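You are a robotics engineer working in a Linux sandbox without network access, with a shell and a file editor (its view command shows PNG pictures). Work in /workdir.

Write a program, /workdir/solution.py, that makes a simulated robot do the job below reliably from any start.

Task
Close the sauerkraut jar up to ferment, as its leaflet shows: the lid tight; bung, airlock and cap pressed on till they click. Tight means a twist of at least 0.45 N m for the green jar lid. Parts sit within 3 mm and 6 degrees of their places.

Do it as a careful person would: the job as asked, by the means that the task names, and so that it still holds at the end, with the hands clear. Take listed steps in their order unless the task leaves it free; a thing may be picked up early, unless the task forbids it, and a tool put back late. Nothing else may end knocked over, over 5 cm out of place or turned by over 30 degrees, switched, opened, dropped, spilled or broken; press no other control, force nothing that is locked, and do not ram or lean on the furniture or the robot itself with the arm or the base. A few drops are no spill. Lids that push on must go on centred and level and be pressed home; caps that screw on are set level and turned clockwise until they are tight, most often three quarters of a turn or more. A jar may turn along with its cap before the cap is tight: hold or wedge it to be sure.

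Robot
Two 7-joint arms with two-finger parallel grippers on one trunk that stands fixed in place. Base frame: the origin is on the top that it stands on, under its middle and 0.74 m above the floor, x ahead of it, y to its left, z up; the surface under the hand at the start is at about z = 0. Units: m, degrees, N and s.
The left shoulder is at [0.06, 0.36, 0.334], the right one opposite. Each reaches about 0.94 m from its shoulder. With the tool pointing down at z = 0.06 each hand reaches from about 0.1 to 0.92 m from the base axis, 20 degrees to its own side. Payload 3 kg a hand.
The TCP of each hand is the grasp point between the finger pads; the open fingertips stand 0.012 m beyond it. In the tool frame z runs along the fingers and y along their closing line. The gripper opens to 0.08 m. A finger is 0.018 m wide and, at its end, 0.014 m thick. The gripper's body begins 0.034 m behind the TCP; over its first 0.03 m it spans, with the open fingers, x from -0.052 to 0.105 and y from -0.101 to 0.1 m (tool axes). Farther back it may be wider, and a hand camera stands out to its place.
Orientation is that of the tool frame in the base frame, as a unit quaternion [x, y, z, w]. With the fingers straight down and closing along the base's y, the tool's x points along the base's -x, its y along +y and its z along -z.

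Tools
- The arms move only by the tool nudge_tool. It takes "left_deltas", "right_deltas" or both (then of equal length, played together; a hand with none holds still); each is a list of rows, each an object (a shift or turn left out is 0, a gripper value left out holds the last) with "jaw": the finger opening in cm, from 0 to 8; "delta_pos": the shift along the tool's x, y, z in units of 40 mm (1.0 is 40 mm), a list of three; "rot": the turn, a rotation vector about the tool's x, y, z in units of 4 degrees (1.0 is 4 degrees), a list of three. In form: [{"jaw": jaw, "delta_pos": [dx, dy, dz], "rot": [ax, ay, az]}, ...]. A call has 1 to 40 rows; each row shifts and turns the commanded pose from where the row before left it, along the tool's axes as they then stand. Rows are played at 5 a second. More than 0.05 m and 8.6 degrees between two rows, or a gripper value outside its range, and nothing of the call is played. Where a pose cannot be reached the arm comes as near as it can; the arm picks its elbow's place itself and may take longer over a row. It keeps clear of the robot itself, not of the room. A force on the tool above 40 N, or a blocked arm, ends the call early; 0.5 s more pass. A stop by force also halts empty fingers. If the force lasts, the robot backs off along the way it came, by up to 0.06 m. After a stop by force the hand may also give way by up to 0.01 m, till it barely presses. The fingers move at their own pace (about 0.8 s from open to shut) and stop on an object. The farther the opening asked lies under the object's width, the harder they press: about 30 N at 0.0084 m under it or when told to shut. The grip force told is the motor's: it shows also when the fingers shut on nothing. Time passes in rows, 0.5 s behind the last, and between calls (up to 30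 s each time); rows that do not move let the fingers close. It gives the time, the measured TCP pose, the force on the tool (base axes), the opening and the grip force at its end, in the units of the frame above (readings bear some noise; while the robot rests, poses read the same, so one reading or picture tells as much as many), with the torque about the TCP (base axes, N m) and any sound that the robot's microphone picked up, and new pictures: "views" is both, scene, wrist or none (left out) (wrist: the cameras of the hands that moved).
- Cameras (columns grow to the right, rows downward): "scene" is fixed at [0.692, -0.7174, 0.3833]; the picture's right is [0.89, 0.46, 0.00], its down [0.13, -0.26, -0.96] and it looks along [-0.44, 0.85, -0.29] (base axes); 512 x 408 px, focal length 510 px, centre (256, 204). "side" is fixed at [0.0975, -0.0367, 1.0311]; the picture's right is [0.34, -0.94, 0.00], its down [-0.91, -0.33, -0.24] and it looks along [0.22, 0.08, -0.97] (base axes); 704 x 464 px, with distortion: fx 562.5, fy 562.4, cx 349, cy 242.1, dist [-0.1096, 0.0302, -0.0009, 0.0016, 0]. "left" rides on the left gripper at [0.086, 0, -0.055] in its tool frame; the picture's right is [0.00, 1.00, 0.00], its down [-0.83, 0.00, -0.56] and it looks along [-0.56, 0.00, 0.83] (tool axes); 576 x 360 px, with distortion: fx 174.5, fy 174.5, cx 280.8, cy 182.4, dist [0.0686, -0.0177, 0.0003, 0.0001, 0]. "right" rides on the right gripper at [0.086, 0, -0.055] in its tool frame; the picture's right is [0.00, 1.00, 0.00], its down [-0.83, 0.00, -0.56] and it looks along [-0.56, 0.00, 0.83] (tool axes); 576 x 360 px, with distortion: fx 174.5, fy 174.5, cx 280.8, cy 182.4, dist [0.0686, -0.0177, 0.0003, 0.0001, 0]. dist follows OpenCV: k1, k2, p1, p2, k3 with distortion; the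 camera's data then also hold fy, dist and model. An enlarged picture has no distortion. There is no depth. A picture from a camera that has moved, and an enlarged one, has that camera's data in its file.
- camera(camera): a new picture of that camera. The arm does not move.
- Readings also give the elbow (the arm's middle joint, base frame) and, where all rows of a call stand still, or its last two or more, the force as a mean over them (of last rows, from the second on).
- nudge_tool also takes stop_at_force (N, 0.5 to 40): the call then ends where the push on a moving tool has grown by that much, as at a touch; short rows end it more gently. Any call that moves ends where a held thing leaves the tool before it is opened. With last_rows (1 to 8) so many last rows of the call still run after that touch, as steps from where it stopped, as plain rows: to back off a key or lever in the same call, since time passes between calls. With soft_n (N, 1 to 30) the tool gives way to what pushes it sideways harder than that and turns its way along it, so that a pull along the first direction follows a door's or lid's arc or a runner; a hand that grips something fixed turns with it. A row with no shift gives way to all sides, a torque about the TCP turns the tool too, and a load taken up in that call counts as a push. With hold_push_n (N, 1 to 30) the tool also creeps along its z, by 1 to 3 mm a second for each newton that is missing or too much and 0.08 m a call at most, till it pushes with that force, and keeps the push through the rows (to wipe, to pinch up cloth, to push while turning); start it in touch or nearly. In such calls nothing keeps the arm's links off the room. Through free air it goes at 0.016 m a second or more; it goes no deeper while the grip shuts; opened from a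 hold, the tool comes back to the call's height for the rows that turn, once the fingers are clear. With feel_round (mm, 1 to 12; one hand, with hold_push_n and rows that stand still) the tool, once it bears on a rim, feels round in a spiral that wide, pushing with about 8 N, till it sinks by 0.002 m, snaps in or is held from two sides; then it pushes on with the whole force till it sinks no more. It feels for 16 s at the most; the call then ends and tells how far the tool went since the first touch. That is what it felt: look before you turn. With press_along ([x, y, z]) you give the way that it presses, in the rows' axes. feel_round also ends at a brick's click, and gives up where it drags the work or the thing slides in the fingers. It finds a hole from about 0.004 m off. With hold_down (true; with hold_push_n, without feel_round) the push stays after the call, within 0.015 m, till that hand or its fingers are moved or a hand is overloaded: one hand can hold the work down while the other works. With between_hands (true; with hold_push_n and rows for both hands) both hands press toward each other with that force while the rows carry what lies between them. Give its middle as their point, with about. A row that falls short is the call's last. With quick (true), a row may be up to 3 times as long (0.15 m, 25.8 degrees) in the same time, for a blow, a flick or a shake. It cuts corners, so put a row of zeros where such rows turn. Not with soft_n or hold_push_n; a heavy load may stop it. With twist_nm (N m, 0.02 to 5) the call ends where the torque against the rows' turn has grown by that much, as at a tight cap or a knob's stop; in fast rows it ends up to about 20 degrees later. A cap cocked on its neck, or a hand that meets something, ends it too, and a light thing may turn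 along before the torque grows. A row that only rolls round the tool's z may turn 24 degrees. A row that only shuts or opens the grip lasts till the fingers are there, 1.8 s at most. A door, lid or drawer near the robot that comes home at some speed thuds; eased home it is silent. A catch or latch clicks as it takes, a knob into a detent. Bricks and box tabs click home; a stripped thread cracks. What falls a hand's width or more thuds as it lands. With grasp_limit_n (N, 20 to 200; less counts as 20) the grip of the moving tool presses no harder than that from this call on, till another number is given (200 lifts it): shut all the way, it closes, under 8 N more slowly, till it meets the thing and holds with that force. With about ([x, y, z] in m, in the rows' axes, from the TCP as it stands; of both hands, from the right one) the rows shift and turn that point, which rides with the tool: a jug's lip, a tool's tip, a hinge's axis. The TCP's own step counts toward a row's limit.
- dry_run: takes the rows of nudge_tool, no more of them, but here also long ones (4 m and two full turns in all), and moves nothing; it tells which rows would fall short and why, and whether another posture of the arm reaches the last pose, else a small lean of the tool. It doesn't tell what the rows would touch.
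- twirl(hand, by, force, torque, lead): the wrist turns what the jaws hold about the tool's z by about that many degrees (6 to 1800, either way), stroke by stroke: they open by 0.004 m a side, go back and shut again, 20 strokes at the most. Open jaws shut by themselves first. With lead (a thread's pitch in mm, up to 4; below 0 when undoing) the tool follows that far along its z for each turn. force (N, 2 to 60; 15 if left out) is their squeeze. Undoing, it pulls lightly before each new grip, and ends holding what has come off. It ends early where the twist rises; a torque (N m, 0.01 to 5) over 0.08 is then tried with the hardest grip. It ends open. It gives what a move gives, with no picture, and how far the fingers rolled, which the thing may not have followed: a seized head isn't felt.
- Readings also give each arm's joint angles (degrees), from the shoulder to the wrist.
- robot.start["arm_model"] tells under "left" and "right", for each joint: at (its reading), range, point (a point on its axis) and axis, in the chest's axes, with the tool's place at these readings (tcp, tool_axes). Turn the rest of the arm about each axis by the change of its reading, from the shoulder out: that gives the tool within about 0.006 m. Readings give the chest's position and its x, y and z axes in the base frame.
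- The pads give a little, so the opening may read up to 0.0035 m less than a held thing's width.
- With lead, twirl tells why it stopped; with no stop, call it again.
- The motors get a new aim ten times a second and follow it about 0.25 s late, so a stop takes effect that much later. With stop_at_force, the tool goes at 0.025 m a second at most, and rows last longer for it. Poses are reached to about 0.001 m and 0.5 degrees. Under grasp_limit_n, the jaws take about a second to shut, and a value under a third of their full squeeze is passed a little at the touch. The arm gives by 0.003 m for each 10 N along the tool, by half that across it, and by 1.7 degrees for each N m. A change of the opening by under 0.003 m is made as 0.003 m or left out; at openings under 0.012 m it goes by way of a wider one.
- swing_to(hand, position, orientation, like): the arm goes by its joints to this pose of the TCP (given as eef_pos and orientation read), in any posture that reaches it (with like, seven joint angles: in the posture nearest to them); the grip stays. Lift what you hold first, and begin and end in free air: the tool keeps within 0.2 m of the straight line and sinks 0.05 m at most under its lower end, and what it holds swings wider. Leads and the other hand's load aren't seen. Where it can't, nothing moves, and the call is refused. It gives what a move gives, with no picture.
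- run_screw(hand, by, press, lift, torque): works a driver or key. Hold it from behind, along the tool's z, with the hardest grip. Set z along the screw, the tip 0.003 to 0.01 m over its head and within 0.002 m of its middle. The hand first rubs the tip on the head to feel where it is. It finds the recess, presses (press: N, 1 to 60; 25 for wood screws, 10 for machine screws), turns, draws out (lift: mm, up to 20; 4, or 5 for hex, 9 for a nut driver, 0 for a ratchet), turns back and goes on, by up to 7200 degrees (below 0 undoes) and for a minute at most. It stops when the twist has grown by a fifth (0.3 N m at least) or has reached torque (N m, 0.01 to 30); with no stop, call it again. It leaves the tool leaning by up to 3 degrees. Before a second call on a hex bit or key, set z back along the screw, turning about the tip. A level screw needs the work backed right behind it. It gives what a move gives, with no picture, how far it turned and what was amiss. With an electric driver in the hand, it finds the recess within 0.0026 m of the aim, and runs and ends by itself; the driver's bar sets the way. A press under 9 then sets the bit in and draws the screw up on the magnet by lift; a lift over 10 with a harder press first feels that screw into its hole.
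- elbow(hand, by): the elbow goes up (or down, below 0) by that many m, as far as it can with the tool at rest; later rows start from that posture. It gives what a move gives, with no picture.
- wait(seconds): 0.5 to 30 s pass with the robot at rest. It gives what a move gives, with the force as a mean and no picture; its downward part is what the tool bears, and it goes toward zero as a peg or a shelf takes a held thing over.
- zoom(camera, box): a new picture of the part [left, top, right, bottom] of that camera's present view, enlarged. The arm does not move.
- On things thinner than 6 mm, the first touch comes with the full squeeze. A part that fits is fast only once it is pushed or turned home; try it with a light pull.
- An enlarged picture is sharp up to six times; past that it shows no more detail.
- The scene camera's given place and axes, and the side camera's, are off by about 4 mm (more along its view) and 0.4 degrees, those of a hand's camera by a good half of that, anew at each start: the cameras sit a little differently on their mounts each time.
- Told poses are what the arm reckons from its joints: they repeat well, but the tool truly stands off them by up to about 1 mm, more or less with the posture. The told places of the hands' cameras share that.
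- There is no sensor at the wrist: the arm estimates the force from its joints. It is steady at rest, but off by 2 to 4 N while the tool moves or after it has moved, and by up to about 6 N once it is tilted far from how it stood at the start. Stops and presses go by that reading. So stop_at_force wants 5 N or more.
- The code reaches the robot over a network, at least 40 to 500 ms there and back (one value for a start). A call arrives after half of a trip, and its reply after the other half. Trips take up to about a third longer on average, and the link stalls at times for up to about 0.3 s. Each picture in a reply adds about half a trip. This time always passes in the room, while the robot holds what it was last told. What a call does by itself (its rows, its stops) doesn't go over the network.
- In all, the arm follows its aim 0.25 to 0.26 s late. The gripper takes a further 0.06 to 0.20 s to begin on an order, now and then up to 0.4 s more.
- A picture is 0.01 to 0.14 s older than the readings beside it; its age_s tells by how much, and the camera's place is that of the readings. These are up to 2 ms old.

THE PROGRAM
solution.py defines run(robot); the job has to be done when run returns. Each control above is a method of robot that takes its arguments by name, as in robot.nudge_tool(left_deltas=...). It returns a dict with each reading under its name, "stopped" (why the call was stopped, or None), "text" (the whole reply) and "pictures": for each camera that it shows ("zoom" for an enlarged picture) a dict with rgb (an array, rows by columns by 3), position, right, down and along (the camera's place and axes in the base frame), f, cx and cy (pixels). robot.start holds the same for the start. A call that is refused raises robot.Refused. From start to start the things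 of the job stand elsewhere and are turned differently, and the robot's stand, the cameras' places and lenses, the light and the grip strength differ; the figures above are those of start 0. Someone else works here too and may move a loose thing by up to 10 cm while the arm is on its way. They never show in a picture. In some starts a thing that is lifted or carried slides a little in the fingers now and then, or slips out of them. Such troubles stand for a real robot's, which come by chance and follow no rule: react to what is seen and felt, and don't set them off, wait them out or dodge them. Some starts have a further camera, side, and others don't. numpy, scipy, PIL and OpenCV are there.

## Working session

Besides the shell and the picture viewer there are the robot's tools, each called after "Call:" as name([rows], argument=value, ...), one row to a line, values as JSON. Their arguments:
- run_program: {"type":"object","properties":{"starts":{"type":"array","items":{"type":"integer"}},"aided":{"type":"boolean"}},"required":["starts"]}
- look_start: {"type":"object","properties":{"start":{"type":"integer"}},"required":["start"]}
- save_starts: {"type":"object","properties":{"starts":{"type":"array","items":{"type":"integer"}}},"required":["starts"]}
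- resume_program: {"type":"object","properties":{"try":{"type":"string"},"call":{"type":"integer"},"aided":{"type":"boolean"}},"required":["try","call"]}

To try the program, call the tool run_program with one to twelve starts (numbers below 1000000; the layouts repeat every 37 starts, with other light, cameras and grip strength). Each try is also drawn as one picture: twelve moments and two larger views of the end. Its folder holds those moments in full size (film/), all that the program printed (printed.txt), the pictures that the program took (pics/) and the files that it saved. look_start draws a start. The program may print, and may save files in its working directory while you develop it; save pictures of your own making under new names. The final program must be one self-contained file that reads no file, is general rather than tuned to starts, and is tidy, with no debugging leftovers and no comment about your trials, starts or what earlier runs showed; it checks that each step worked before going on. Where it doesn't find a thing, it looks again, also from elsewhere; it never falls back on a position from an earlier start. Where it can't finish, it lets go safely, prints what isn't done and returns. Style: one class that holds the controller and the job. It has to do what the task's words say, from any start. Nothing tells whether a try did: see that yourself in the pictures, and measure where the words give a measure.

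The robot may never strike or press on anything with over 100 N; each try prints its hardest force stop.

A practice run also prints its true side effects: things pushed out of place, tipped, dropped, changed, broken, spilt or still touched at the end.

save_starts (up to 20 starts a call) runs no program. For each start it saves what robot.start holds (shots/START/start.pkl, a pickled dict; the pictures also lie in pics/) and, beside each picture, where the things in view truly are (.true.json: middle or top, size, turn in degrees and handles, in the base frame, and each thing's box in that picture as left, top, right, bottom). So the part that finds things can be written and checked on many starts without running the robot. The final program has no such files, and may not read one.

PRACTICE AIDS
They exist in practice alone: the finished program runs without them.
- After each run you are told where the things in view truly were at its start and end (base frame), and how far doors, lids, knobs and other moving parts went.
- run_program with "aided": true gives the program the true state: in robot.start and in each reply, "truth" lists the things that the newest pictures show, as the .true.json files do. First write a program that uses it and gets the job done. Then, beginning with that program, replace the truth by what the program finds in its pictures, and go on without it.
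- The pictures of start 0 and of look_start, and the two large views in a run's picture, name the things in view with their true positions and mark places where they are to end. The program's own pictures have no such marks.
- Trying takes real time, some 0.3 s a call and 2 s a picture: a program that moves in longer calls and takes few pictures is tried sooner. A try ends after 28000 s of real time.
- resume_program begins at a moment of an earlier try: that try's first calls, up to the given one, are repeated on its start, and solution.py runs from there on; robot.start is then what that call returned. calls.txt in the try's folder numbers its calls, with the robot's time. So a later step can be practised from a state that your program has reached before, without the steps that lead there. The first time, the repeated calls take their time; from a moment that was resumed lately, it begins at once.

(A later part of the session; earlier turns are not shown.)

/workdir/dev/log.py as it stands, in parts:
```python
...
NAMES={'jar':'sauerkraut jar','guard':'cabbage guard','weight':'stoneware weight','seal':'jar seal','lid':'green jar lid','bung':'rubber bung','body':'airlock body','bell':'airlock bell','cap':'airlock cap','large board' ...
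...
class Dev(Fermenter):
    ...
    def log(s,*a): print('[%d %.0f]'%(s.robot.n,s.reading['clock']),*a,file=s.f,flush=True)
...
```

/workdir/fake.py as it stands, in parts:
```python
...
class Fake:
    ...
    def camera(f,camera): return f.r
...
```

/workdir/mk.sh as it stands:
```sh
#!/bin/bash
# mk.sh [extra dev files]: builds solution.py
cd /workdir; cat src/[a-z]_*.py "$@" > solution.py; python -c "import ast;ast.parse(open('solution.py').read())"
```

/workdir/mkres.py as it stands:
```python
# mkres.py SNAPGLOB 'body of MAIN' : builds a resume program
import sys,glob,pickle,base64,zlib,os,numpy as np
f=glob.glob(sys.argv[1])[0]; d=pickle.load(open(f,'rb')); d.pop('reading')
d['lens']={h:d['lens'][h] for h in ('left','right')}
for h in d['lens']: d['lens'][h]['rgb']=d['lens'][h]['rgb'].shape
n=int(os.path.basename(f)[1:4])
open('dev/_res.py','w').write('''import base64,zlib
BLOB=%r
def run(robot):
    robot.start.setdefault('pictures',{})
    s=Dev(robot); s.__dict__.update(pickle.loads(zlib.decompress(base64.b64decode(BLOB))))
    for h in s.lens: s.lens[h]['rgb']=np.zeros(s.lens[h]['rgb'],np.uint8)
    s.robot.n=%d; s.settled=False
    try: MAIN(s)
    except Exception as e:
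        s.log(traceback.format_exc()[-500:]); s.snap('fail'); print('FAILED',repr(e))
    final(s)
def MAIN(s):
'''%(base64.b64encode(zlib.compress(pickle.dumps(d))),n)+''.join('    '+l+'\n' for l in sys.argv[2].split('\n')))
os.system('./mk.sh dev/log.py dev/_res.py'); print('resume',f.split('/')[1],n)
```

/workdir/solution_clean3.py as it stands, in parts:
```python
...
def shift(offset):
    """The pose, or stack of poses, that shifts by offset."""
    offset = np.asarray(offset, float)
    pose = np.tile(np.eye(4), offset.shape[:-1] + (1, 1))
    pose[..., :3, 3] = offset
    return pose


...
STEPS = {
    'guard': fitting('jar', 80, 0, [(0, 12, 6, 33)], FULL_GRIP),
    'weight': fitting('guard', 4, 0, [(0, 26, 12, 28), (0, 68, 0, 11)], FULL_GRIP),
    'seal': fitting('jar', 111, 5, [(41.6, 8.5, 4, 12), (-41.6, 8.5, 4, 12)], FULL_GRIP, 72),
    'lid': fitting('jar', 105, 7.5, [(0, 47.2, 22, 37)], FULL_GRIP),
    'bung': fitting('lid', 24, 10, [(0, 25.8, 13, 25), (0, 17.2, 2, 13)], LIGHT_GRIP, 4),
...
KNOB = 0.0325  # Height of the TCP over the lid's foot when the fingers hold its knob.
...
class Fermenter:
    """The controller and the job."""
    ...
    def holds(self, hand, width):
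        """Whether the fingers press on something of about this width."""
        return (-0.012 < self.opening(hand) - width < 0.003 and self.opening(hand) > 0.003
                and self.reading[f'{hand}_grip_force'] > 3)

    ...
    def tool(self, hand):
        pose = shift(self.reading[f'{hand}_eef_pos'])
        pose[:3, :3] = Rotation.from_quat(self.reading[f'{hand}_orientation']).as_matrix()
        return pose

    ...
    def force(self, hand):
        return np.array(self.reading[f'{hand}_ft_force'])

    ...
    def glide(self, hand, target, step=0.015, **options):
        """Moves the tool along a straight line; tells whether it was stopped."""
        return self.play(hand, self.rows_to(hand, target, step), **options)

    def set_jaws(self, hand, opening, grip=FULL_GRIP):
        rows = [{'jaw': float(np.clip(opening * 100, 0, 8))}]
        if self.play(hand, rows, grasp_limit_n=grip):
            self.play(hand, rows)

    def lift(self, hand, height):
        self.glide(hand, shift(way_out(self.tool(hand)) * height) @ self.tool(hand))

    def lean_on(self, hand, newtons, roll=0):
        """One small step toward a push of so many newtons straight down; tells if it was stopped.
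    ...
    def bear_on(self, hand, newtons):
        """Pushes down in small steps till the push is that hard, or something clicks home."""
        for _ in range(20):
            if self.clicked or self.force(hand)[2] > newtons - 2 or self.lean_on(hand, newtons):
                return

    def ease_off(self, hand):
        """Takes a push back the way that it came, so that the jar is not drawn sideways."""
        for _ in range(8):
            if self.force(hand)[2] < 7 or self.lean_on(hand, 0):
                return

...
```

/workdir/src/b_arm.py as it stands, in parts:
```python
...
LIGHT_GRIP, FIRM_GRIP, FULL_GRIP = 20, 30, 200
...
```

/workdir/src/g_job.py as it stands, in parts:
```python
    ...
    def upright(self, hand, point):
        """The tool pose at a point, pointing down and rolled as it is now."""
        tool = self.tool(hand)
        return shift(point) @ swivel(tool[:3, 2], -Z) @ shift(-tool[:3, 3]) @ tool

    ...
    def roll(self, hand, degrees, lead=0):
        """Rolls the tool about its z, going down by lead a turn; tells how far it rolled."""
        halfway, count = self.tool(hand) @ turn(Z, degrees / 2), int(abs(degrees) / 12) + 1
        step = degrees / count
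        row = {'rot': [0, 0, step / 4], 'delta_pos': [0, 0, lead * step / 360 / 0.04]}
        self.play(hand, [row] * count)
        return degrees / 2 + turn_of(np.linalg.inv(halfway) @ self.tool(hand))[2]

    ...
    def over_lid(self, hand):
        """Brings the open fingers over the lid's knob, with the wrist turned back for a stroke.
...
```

```bash
cd /workdir && cat > dev/x3.txt <<'E'
h='left'; w=STEPS['lid'].holds[0,1]; T=s.robot.truth; s.thread_left=0; s.clicked=False; s.tw=[]
g=lambda: (np.subtract(T[NAMES['guard']]['centre'],T[NAMES['jar']]['centre'])[:2]*1000).round()
s.robot.camera(camera='scene'); rng=np.random.default_rng(1)
for k in range(36):
    if k%6==0: s.lift(h,0.04); s.poses['lid'][:2,3]=T[NAMES['lid']]['centre'][:2]; s.over_lid(h); s.robot.camera(camera='scene')
    var='AB'[k%2]; off=(0.0015,-0.0015,0.002)[k//2%3]
    s.roll(h,20)
    knob=np.array([*T[NAMES['lid']]['centre'][:2],s.poses['lid'][2,3]+KNOB])+off*s.tool(h)[:3,1]*[1,1,0]
    G=[g()]; F=[]; tl=[]
    def st():
        G.append(g()); F.append('%d/%d'%(round(np.hypot(*s.force(h)[:2])),s.force(h)[2])); tl.append(T[NAMES['jar']]['tilt'])
    s.glide(h,s.upright(h,knob+0.003*Z),0.004,stop_at_force=7); s.glide(h,s.upright(h,knob),0.001,stop_at_force=9)
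    if var=='B': s.bear_on(h,18)
    st(); Fermenter.set_jaws(s,h,0,FIRM_GRIP); st()
    s.bear_on(h,12)
    for i in range(5): s.lean_on(h,24,0.8)
    st()
    if var=='A': s.ease_off(h); st(); s.set_jaws(h,w+0.009); st()
    else: s.set_jaws(h,w+0.009); st(); s.ease_off(h); st()
    s.glide(h,shift(Z*0.008)@s.tool(h),0.003); s.glide(h,shift(Z*0.018)@s.tool(h)); st()
    s.log('@',var,off,'d',np.linalg.norm(np.diff(G,axis=0),axis=1),'tot %.1f'%np.linalg.norm(G[-1]-G[0]),G[-1],' '.join(F),max(tl))
E
python mkres.py 'runs/094_start26/s*_add_bung.pkl' "$(cat dev/x3.txt)"
```

```text
resume 094_start26 239
```

```bash
cd /workdir && ls && cat mk.sh && wc -l src/* && cat src/g_job.py
```

```text
ba.pkl
ba.py
dev
fake.py
lg
m.png
m2.png
mk.sh
mkres.py
mksnap.py
mont.py
ov.py
pics
pl.sh
plan.py
rec.py
runs
shots
show.py
sm
solution.py
solution_clean1.py
solution_clean2.py
solution_clean3.py
src
src_old1
src_old2
src_old3
src_old4
src_old5
src_old6
src_old7
src_old8
src_old9
start0
sw.pkl
t1.py
t10.py
t11.py
t12.py
t13.py
t14.py
t15.py
t16.py
t17.py
t18.py
t19.py
t2.py
t20.py
t21.py
t22.py
t23.py
t24.py
t25.py
t26.py
t27.py
t28.py
t29.py
t3.py
t30.py
t31.py
t32.py
t33.py
t34.py
t35.py
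t36.py
t4.py
t5.py
t6.py
t7.py
t8.py
t9.py
tr.py
vis.py
#!/bin/bash
# mk.sh [extra dev files]: builds solution.py
cd /workdir; cat src/[a-z]_*.py "$@" > solution.py; python -c "import ast;ast.parse(open('solution.py').read())"
   73 src/a_head.py
  128 src/b_arm.py
  174 src/c_shapes.py
  171 src/d_see.py
  305 src/e_move.py
  239 src/f_find.py
  546 src/g_job.py
 1636 total

    # ----- Taking a part -----

    def seat(self, name, above=0):
        step = STEPS[name]
        return self.poses[step.host] @ shift(Z * (step.seat + above))

    def off_seat(self, name):
        """How far a part is beside its seat and above it, and how much it leans."""
        pose = np.linalg.inv(self.seat(name)) @ self.placed()[name]
        return np.hypot(*pose[:2, 3]), pose[2, 3], angle_between(pose[:3, 2], Z)

    def stack_top(self):
        return max(self.poses[name][2, 3] + SHAPES[name].height for name in self.stack)

    def clear_height(self, name):
        """How far over its seat a part just clears the jar and all that is on it."""
        return self.stack_top() + 0.004 - self.seat(name)[2, 3]

    def ways_to_hold(self, name, pose, grips, opening):
        """The tool poses of grips all round a part's axis, and what their lack of room costs."""
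        heading = np.degrees(np.arctan2(pose[1, 2], pose[0, 2]))
        frame = shift(pose[:3, 3]) @ turn(Z, heading) @ turn(Y, angle_between(pose[:3, 2], Z))
        tools = frame @ SPINS @ grips[:, None]
        spheres = hand_spheres(opening)
        room = (tools[..., 2, :3] @ spheres[:, :3].T + tools[..., 2, 3:] - spheres[:, 3]).min(-1)
        free = (room > 0) & (tools[..., 2, 2] < 0.1)
        room[~free] = -1
        room[free] = self.hand_room(tools[free], opening, (name,))
        return tools, np.where(room > 0.0003, 0.002 / (np.abs(room) + 0.001), np.inf)

    def grip_options(self, name, pose, goal):
        """For each hold, tilt and hand, the grip that has most room at a pose and at a goal."""
        reach = {hand: 16 * np.sum((pose[:3, 3] - SHOULDER[hand]) ** 2) for hand in HANDS}
        for width, grips, tilts, costs in grips_on(name):
            puts, put_costs = self.ways_to_hold(name, goal, grips, width + 0.005)
            put_costs = np.maximum(put_costs, self.ways_to_hold(name, goal, grips, width)[1])
            for play, extra in ((0.012, 0), (0.005, 0.7)):
                opening = min(width + play, 0.08)
                takes, take_costs = self.ways_to_hold(name, pose, grips, opening)
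                totals = costs + extra + take_costs.min(1) + put_costs.min(1) / 3
                for tilt in np.unique(tilts[np.isfinite(totals)]):
                    best = np.where(tilts == tilt, totals, np.inf).argmin()
                    for hand in HANDS:
                        yield SimpleNamespace(
                            hand=hand, width=width, opening=opening,
                            rank=totals[best] + reach[hand], cost=costs[best] + extra + reach[hand],
                            takes=takes[best], take_costs=take_costs[best],
                            puts=puts[best], put_costs=put_costs[best] / 3)

    def choose_grip(self, name, pose, goal, rise):
        """The best grip with which a hand can take a part and bring it down to a goal, or None."""
        choices = []
        for grip in sorted(self.grip_options(name, pose, goal), key=lambda option: option.rank):
            if len(choices) == 8 or any(choice.cost < grip.rank + 2 for choice in choices):
                break
            ways_in = np.stack([shift(0.07 * way_out(grip.takes)) @ grip.takes, grip.takes], 1)
            ways_down = shift([Z * rise, Z * 0]) @ grip.puts[:, None]
            try:
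                taking, spin, grip.joints = self.best_posture(
                    grip.hand, ways_in, grip.take_costs, PARKED)
                putting, _, _ = self.best_posture(grip.hand, ways_down, grip.put_costs, PARKED)
            except self.Trouble:
                continue
            grip.cost += taking + putting
            grip.pose = np.linalg.inv(pose) @ grip.takes[spin]
            choices.append(grip)
        return min(choices, key=lambda choice: choice.cost, default=None)

    def seating_grip(self, name, pose):
        loose = STEPS[name].loose
        return self.choose_grip(name, pose, self.seat(name, loose),
                                self.clear_height(name) + 0.025 - loose)

    def take(self, name, grip, tries):
        """Looks at a part once more, grips it and lifts it, for so many tries at its seat."""
        hand = grip.hand
        self.park(OTHER[hand])
        if self.hand_room(arm_frames(hand, grip.joints)[0, 7], 0.08) < 0.012:
            self.set_jaws(hand, grip.opening)
        self.swing(hand, grip.joints)
        pose = self.look_at(hand, name, [self.poses[name]], (3, 3, 2, 3, 3, 3))
        if pose is None:
            raise self.Trouble(f'the {name} is not where it was')
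        self.note(name, pose)
        tool = pose @ grip.pose
        if self.hand_room(tool, grip.opening, (name,)) < -0.002:
            raise self.Trouble(f'there is no room for the fingers at the {name}')
        self.set_jaws(hand, grip.opening)
        self.glide(hand, shift(0.035 * way_out(tool)) @ tool, 0.004, stop_at_force=7)
        if self.glide(hand, tool, 0.004, stop_at_force=7):
            self.glide(hand, tool, 0.002, stop_at_force=7)
        if np.linalg.norm(self.tool(hand)[:3, 3] - tool[:3, 3]) > 0.003:
            raise self.Trouble(f'the fingers met something on their way to the {name}')
        self.set_jaws(hand, 0, STEPS[name].grip)
        if not self.holds(hand, grip.width):
            self.set_jaws(hand, grip.opening)
            raise self.Trouble(f'the fingers did not close on the {name}')
        self.hand = hand
        self.load = SimpleNamespace(hand=hand, name=name, pose=np.linalg.inv(grip.pose),
                                    width=grip.width, tries_left=tries)
        del self.poses[name]
        self.lift(hand, 0.07)

    def free_rests(self, name):
        """Poses at which a part can be let go just over open table, to stand or to lie.

        One that stands on its head need only be turned till it falls onto its side."""
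        shape, now = SHAPES[name], self.placed()[name]
        x, y = grid(np.arange(0.3, 0.53, 0.02), np.arange(-0.42, 0.47, 0.02))
        spots = np.c_[x, y, 0 * x + BOARD / 2]
        room = np.min([distance(SHAPES[other], local(pose, spots))
                       for other, pose in self.poses.items() if other != name], 0)
        merits = np.minimum(room, 0.11) - np.linalg.norm(spots - now[:3, 3], axis=1) / 8
        merits[room < shape.reach + 0.01] = -np.inf
        ways = list(SPINS[::3] @ turn(Y, 105 if now[2, 2] < -0.9 else 90))
        ways += [np.eye(4)] * int(shape.rests[0][0] < 1)
        for _ in range(3):
            spot = spots[merits.argmax()]
            if np.isfinite(merits.max()):
                for pose in shift(spot) @ ways @ shift(-shape.middle):
                    yield shift(Z * (DROP - underside(name, pose))) @ pose
            merits[np.linalg.norm(spots - spot, axis=1) < 0.09] = -np.inf

    def lay_anew(self, name):
        """Lays a part elsewhere, so that it can be gripped the way that its seat needs."""
        plans = []
        for rest in self.free_rests(name):
            first = self.choose_grip(name, self.poses[name], rest, 0.05)
            second = first and self.seating_grip(name, shift(Z * -DROP) @ rest)
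            if second:
                plans.append((first.cost + second.cost, first, rest))
        if not plans:
            return self.drag(name)
        plans.sort(key=lambda plan: plan[0])
        self.take(name, plans[0][1], 0)
        self.put_down([rest for _, _, rest in plans])

    def drag(self, name):
        """Draws a part out to where a grip gets at it, with the shut fingertips on its top."""
        shape, pose = SHAPES[name], self.poses[name]
        if self.choose_grip(name, pose, pose, 0.05):
            raise self.Trouble(f'the {name} cannot be brought to its seat')
        moves = shift(np.vstack(ring([0.02, 0.04], 0, 8)))
        grips = [self.choose_grip(name, move @ pose, move @ pose, 0.05) for move in moves]
        if not any(grips):
            raise self.Trouble(f'the {name} cannot be gripped as it lies')
        best = np.argmin([grip.cost if grip else np.inf for grip in grips])
        hand, way = grips[best].hand, unit(moves[best, :3, 3])
        top = middle_of(name, pose) - 0.011 * way
        top[2] = carry(pose, ring(*shape.profile.T))[..., 2].max() + 0.012
        tools = shift(top) @ np.vstack(SPINS @ POINTING_DOWN @ turn(Y, [0, 15, -15])[:, None])
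        room = self.hand_room(tools, 0, (name,))
        costs = np.where(room > 0.002, 0.01 / np.abs(room) + 90 * (1 + tools[:, 2, 2]), np.inf)
        self.park(OTHER[hand])
        self.set_jaws(hand, 0.004)
        _, index, joints = self.best_posture(hand, shift([Z * 0.05, Z * 0]) @ tools[:, None], costs)
        self.swing(hand, joints)
        self.glide(hand, shift(Z * 0.006) @ tools[index], 0.004, stop_at_force=7)
        self.glide(hand, shift(Z * -0.006) @ tools[index], 0.001, stop_at_force=5)
        self.glide(hand, shift(0.036 * way - 0.0015 * Z) @ self.tool(hand), 0.002, stop_at_force=15)
        self.poses[name] = shift(0.025 * way) @ pose
        self.glide(hand, shift(Z * 0.006) @ self.tool(hand), 0.001)
        self.lift(hand, 0.05)
        self.set_jaws(hand, 0.08)

    def pick(self, name):
        for _ in range(4):
            self.inspect(name)
            grip = self.seating_grip(name, self.poses[name])
            if grip:
                if grip.pose[2, 0] > BLIND:
                    self.hover(grip.hand)
                    self.check_host(grip.hand, STEPS[name].host)
                return self.take(name, grip, 3)
            self.lay_anew(name)
        raise self.Trouble(f'the {name} does not stay as it is laid')

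    # ----- Putting it on -----

    def holding(self, goal):
        """The tool pose, turned as little as can be, that puts the load's axis on a goal's."""
        tool = self.tool(self.load.hand)
        held = tool @ self.load.pose
        return shift(goal[:3, 3]) @ swivel(held[:3, 2], goal[:3, 2]) @ shift(-held[:3, 3]) @ tool

    def carry_over(self, goal, rise):
        """Brings the load to that far above a goal, in a posture from which it can go down."""
        hand, name = self.load.hand, self.load.name
        grip, opening = np.linalg.inv(self.load.pose), self.load.width + 0.005
        tools, costs = self.ways_to_hold(name, shift(Z * 0.004) @ goal, grip[None], opening)
        tracks = shift([Z * (rise - 0.004), Z * -0.004]) @ tools[0, :, None]
        self.swing(hand, self.best_posture(hand, tracks, costs[0])[2])

    def check_load(self):
        """Measures how the part sits between the fingers; it may have slid or swung in them."""
        hand, name = self.load.hand, self.load.name
        tool = self.tool(hand)
        squash = (self.opening(hand) + 0.0013) / self.load.width if name == 'bung' else 1
        frame = tool @ np.diag([1, squash, 1, 1])
        drop, swing = grid(np.arange(0, 0.018, 0.0035), (0, -12, 12))
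        slides = shift(np.outer(drop, -tool[2, :3] * [1, 0, 1])) @ turn(Y, swing)
        pose = self.look_at(hand, name, frame @ slides @ self.load.pose, (3, 1, 3, 2, 8, 2), 0.5)
        if pose is None:
            raise self.Trouble(f'the {name} does not sit right in the fingers')
        self.load.pose = (np.linalg.inv(tool) @ pose @ np.linalg.inv(frame @ self.load.pose)
                          @ tool @ self.load.pose)

    def check_host(self, hand, host):
        """Measures the thing that a part goes on; looks for the jar if it has been moved."""
        lean = 2 if host == 'body' else 0.3
        pose = self.look_at(hand, host, [self.poses[host]], (5, 5, 1.5, lean, lean, lean))
        if pose is None:
            self.shunned[hand].append(self.joints(hand))
            self.find_again([other for other in self.stack if SHAPES[other].radius > 0.03][-1])
            raise self.Trouble('the jar is not where it was')
        self.note(host, pose)

    def set_on(self, name):
        """Lines the load up over its seat, lowers it and lets it go.

        A push fit is lowered till it rests on its seat. Any other part is let go a hair above,
        since a bump would make what lies in the jar slide."""
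        hand, step, clear = self.load.hand, STEPS[name], self.clear_height(name)
        lowest = -0.004 if step.press_jaws else step.loose + 0.0018
        self.carry_over(self.seat(name, step.loose), clear + 0.025 - step.loose)
        for offset in [0 * X, 0 * X, *ring(0.0013, 0, 4)[:, 0]]:
            self.check_load()
            if np.linalg.inv(self.load.pose)[2, 0] < BLIND + 0.1:
                self.check_host(hand, step.host)
            for _ in range(2):
                if self.glide(hand, self.holding(shift(offset) @ self.seat(name, clear)), 0.004,
                              stop_at_force=7) and self.off_seat(name)[1] > clear + 0.002:
                    raise self.Trouble(f'the {name} met something over the jar')
            touched = self.glide(hand, self.holding(shift(offset) @ self.seat(name, lowest)),
                                 0.0018, stop_at_force=6)
            if step.press_jaws and not touched:
                raise self.Trouble(f'the {name} finds no seat')
            if not touched or self.off_seat(name)[1] < step.loose + 0.0028:
                self.stack.append(name)
                return self.let_go()
            self.glide(hand, self.holding(self.seat(name, clear + 0.025)), 0.006)
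        raise self.Trouble(f'the {name} does not go down to its seat')

    def put_down(self, rests=None):
        """Lays the load on the table, at the first of the rests that the arm can bring it to."""
        hand, name = self.load.hand, self.load.name
        held = self.placed()[name]
        for rest in rests or sorted(self.free_rests(name),
                                    key=lambda rest: angle_between(rest[:3, 2], held[:3, 2])):
            try:
                self.carry_over(rest, 0.05)
            except self.Trouble:
                if not self.load or self.reading['stopped']:
                    raise
                continue
            tool = self.holding(rest)
            depth = min(DROP + 0.002, self.hand_room(tool, self.load.width + 0.007) - 0.001)
            self.glide(hand, shift(Z * -depth) @ tool, 0.002, stop_at_force=6)
            self.let_go()
            self.poses[name][2, 3] -= underside(name, self.poses[name])
            return
        raise self.Trouble(f'there is no place to lay the {name} down')

    def let_go(self):
        hand, name = self.load.hand, self.load.name
        self.poses[name], width = self.placed()[name], self.load.width
        self.load = None
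        self.set_jaws(hand, width + 0.007)
        self.lift(hand, 0.06)
        self.set_jaws(hand, 0.08)

    # ----- Pressing it home -----

    def upright(self, hand, point):
        """The tool pose at a point, pointing down and rolled as it is now."""
        tool = self.tool(hand)
        return shift(point) @ swivel(tool[:3, 2], -Z) @ shift(-tool[:3, 3]) @ tool

    def posture_over(self, hand, point):
        """A posture, with the hand pointing down, from which it can come down to a point."""
        tracks = shift([point + Z * 0.055, point]) @ (SPINS @ POINTING_DOWN)[:, None]
        return self.best_posture(hand, tracks, np.zeros(len(tracks)))[2]

    def hover(self, hand):
        """Brings a hand, pointing down, over the jar and all that is on it."""
        top, tool = np.array([*self.poses['jar'][:2, 3], self.stack_top()]), self.tool(hand)
        if tool[2, 2] < -0.99 and np.linalg.norm(tool[:3, 3] - top - Z * 0.055) < 0.05:
            self.glide(hand, self.upright(hand, top + Z * 0.055))
        else:
            self.park(OTHER[hand])
            self.swing(hand, self.posture_over(hand, top))

    def seen_on_seat(self, hand, name):
        """Measures a part on the jar and its host, if need be from several sides."""
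        self.hover(hand)
        roll = 60 * np.sign(self.roll_left(hand).sum())
        base = 'lid' if 'bung' in self.stack else 'jar'
        for _ in range(3):
            self.check_host(hand, STEPS[name].host if name == 'bell' else base)
            guesses = [self.seat(name, above) for above in (0, STEPS[name].loose)]
            slack = (4, 4, 0.5, 4, 4, 4) if name == 'bell' else (3, 3, 3, 4, 4, 4)
            pose = self.look_at(hand, name, guesses + [self.poses[name]], slack)
            if pose is not None:
                self.poses[name] = pose
                return True
            self.roll(hand, roll)
        return False

    def sits_well(self, hand, name):
        """Whether a part that has been set on is where it has to be, or can be pressed there."""
        if not self.seen_on_seat(hand, name):
            return False
        beside, above, lean = self.off_seat(name)
        if name == 'bell':
            return above < 0.005
        if STEPS[name].press_jaws:
            return beside < 0.004 and lean < 15 and above < STEPS[name].loose + 0.004
        if name == 'lid':
            return beside < 0.0025 and lean < 6 and above < 0.01
        return beside < 0.005 and lean < 5 and above < 0.003

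    def press(self, hand, name):
        """Presses a part home with both fingertips on its top."""
        top = top_of(name, self.poses[name]) + 0.012 * Z
        self.set_jaws(hand, STEPS[name].press_jaws)
        self.glide(hand, self.upright(hand, top + 0.004 * Z), 0.008, stop_at_force=8)
        self.glide(hand, self.upright(hand, top - 0.003 * Z), 0.001)
        self.bear_on(hand, 27 if name == 'seal' else 35)
        foot = self.tool(hand)[2, 3] - 0.012 - SHAPES[name].height
        self.ease_off(hand)
        self.glide(hand, shift(Z * 0.008) @ self.tool(hand), 0.003)
        self.lift(hand, 0.04)
        self.set_jaws(hand, 0.08)
        if not self.clicked and (name != 'seal' or foot > self.seat(name)[2, 3] + 0.002):
            raise self.Trouble(f'the {name} does not go home')

    def shove(self, hand, name, middle, off):
        """Shoves a part in the jar to the middle by closing the fingers loosely round it."""
        width, (x, y, _) = STEPS[name].holds[0, 1], off @ self.tool(hand)[:3, :3]
        roll, (back, ahead) = np.degrees(np.arctan2(y, x)) % 180 - 90, self.roll_left(hand)
        self.roll(hand, roll + 180 * (roll < back) - 180 * (roll > ahead))
        self.set_jaws(hand, width + 0.011)
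        for height in (0.025, 0.003, 0.003):
            self.glide(hand, self.upright(hand, middle + height * Z), 0.004, stop_at_force=7)
        self.set_jaws(hand, width + 0.0004)
        self.set_jaws(hand, width + 0.008)

    def draw_bell(self, hand, middle, off):
        """Draws the bell toward the middle of the tube that it hangs on, with one fingertip."""
        off = off * min(1, 0.004 / np.linalg.norm(off))
        fingertip = self.tool(hand)[:3, :3] @ [0, self.opening(hand) / 2 + 0.007, 0.012]
        touch = middle + off / 2 - fingertip
        self.glide(hand, self.upright(hand, touch + 0.03 * Z))
        self.glide(hand, self.upright(hand, touch + 0.014 * Z), 0.004, stop_at_force=7)
        self.glide(hand, self.upright(hand, touch - 0.002 * Z), 0.0012, stop_at_force=5)
        if self.tool(hand)[2, 3] < touch[2] + 0.003:
            self.glide(hand, shift(Z * -0.001) @ self.tool(hand))
            self.glide(hand, shift(-off) @ self.tool(hand), 0.001)
        self.glide(hand, shift(Z * 0.015) @ self.tool(hand), 0.002)

    def centre(self, hand, name):
        """Brings a part that lies loose on its seat to the middle."""
        for limit in np.linspace(0.0018 if name == 'bell' else 0.0012, 0.0026, 5):
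            middle = top_of(name, self.seat(name))
            off = (top_of(name, self.poses[name]) - middle) * [1, 1, 0]
            if np.linalg.norm(off) < limit:
                return
            if name == 'bell':
                self.draw_bell(hand, middle, off)
            else:
                self.shove(hand, name, middle, off)
            self.lift(hand, 0.04)
            self.set_jaws(hand, 0.08)
            if not self.seen_on_seat(hand, name):
                break
        raise self.Trouble(f'the {name} does not stay in the middle')

    # ----- The lid -----

    def roll(self, hand, degrees, lead=0):
        """Rolls the tool about its z, going down by lead a turn; tells how far it rolled."""
        halfway, count = self.tool(hand) @ turn(Z, degrees / 2), int(abs(degrees) / 12) + 1
        step = degrees / count
        row = {'rot': [0, 0, step / 4], 'delta_pos': [0, 0, lead * step / 360 / 0.04]}
        self.play(hand, [row] * count)
        return degrees / 2 + turn_of(np.linalg.inv(halfway) @ self.tool(hand))[2]

    def roll_left(self, hand):
        """How far the wrist can still turn counter-clockwise and clockwise."""
        return np.sort((ROLL_RANGE - self.joints(hand)[6]) * JOINT_SIGN[hand][6])

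    def over_lid(self, hand):
        """Brings the open fingers over the lid's knob, with the wrist turned back for a stroke.

        The arm takes up a fresh posture each time, since the elbow wanders as the wrist rolls."""
        knob, stroke = self.poses['lid'][:3, 3] + KNOB * Z, self.thread_left + 90
        joints = self.posture_over(hand, knob + 0.005 * Z)
        joints[6] = np.clip(EASY_POSTURE[6] - JOINT_SIGN[hand][6] * stroke / 2, *ROLL_RANGE)
        self.swing(hand, joints)
        self.set_jaws(hand, STEPS['lid'].holds[0, 1] + 0.009)
        self.glide(hand, self.upright(hand, knob + 0.025 * Z))

    def idle_twist(self, hand):
        """The twist that the arm reads in this posture as it rolls with nothing in its hand."""
        twists = []
        for _ in range(8):
            self.roll(hand, 0.8)
            twists.append(self.twist(hand))
        return np.mean(twists[2:])

    def grip_lid(self, hand, push):
        """Takes the lid by its knob and pushes it down.

        The fingertips stand on the lid, so that the push cannot make them slip. The push keeps
        the jar from rocking, and from turning along on the table."""
        knob = self.poses['lid'][:3, 3] + KNOB * Z
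        self.glide(hand, self.upright(hand, knob + 0.003 * Z), 0.004, stop_at_force=7)
        self.glide(hand, self.upright(hand, knob), 0.001, stop_at_force=9)
        self.set_jaws(hand, 0, FIRM_GRIP)
        if not self.holds(hand, STEPS['lid'].holds[0, 1]):
            raise self.Trouble('the fingers did not close on the lid')
        self.bear_on(hand, push)

    def leave_lid(self, hand):
        """Lets the lid go and looks how high it stands."""
        self.ease_off(hand)
        self.poses['lid'] = self.seat('lid', PITCH * self.thread_left / 360)
        self.note('lid', shift([*self.tool(hand)[:2, 3], self.poses['lid'][2, 3]]))
        self.set_jaws(hand, 0.08)
        self.lift(hand, 0.05)
        if not self.seen_on_seat(hand, 'lid'):
            raise self.Trouble('the lid is not on the jar')
        return self.off_seat('lid')[1]

    def run_down(self, hand):
        """Turns the lid down its thread, as far as the wrist goes."""
        self.grip_lid(hand, 11)
        self.thread_left -= self.roll(hand, min(self.thread_left, self.roll_left(hand)[1]), PITCH)

    def twist_tight(self, hand, push):
        """Turns the lid on in small steps; tells whether the twist is enough.

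        The push is doubled once the twist rises. Single readings of the twist are rough, so
        the fewer there are, the more their mean has to pass what is needed."""
        idle, twists, risen = self.idle_twist(hand), [], False
        self.grip_lid(hand, push)
        for _ in range(40):
            load = (2 * push, 0.8) if risen else (push, 2)
            if self.roll_left(hand)[1] < -4 or self.lean_on(hand, *load):
                break
            twists.append(self.twist(hand) - idle)
            if np.mean(twists[-3:]) < TIGHT / 2:
                twists = []
            risen = risen or bool(twists)
            if any(np.mean(twists[-count:]) > TIGHT + 0.3 / np.sqrt(count)
                   for count in range(3, len(twists) + 1)):
                return True
            if len(twists) == 16:
                return np.mean(twists[4:]) > TIGHT
        return False

    def screw_on(self, hand):
        for push in np.linspace(12, 14.5, 8):
            self.over_lid(hand)
            tight = False
            if self.thread_left > 10:
                self.run_down(hand)
            else:
                tight = self.twist_tight(hand, push)
            height = self.leave_lid(hand)
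            if tight and height < 0.002:
                return
            self.thread_left = np.clip(self.thread_left, *np.maximum(
                (height + np.array([-0.002, 0.003])) / PITCH * 360, 0))
        raise self.Trouble('the lid does not get tight')

    # ----- The job -----

    def add(self, name):
        """Does what is still to do for a part, whether it is loose, in the hand or on its seat."""
        if name not in self.stack:
            if self.load and not self.load.tries_left:
                self.put_down()
            if not self.load:
                self.pick(name)
            self.load.tries_left -= 1
            self.clicked, self.thread_left = False, THREAD
            self.set_on(name)
        if not self.sits_well(self.hand, name) and not self.clicked and self.thread_left >= THREAD:
            self.stack.remove(name)
            raise self.Trouble(f'the {name} does not sit right')
        if name == 'lid':
            self.screw_on(self.hand)
        elif STEPS[name].press_jaws:
            self.press(self.hand, name)
        else:
            self.centre(self.hand, name)
        self.poses[name] = shift(self.seat(name)[:3, 3])

    def back_off(self):
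        """After a mishap: lets go of all but the load, and lifts the hands clear."""
        for hand in HANDS:
            empty = not self.load or self.load.hand != hand
            self.shunned[hand].append(self.joints(hand))
            if empty and self.reading[f'{hand}_grip_force'] > 3:
                self.set_jaws(hand, self.opening(hand) + 0.008)
            if self.travel_room(hand, self.joints(hand)[None])[0] < 0.015:
                self.lift(hand, 0.07)
            if empty and self.opening(hand) < 0.075:
                self.set_jaws(hand, 0.08)

    def persist(self, tries, action, *arguments):
        """Tries an action several times; gives None once it has worked, else what went wrong."""
        self.shunned, mishap = {hand: [] for hand in HANDS}, None
        for _ in range(tries):
            try:
                if mishap:
                    self.back_off()
                return action(*arguments)
            except (self.Trouble, self.robot.Refused, ValueError, cv2.error) as trouble:
                mishap = trouble
        return mishap

    def withdraw(self):
        """Lays down what is still held and takes both hands away."""
        if self.load:
            self.put_down()
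        for hand in HANDS:
            self.park(hand)

    def run(self):
        to_do = list(STEPS)
        mishap = self.persist(2, self.survey)
        while to_do and not mishap:
            mishap = self.persist(12, self.add, to_do[0])
            to_do = to_do[not mishap:]
        if mishap:
            print(f'Not done: {", ".join(to_do)}; {mishap}.')
            self.persist(2, self.back_off)
        if self.persist(4, self.withdraw):
            print('The hands could not be taken away.')


def run(robot):
    Fermenter(robot).run()
```

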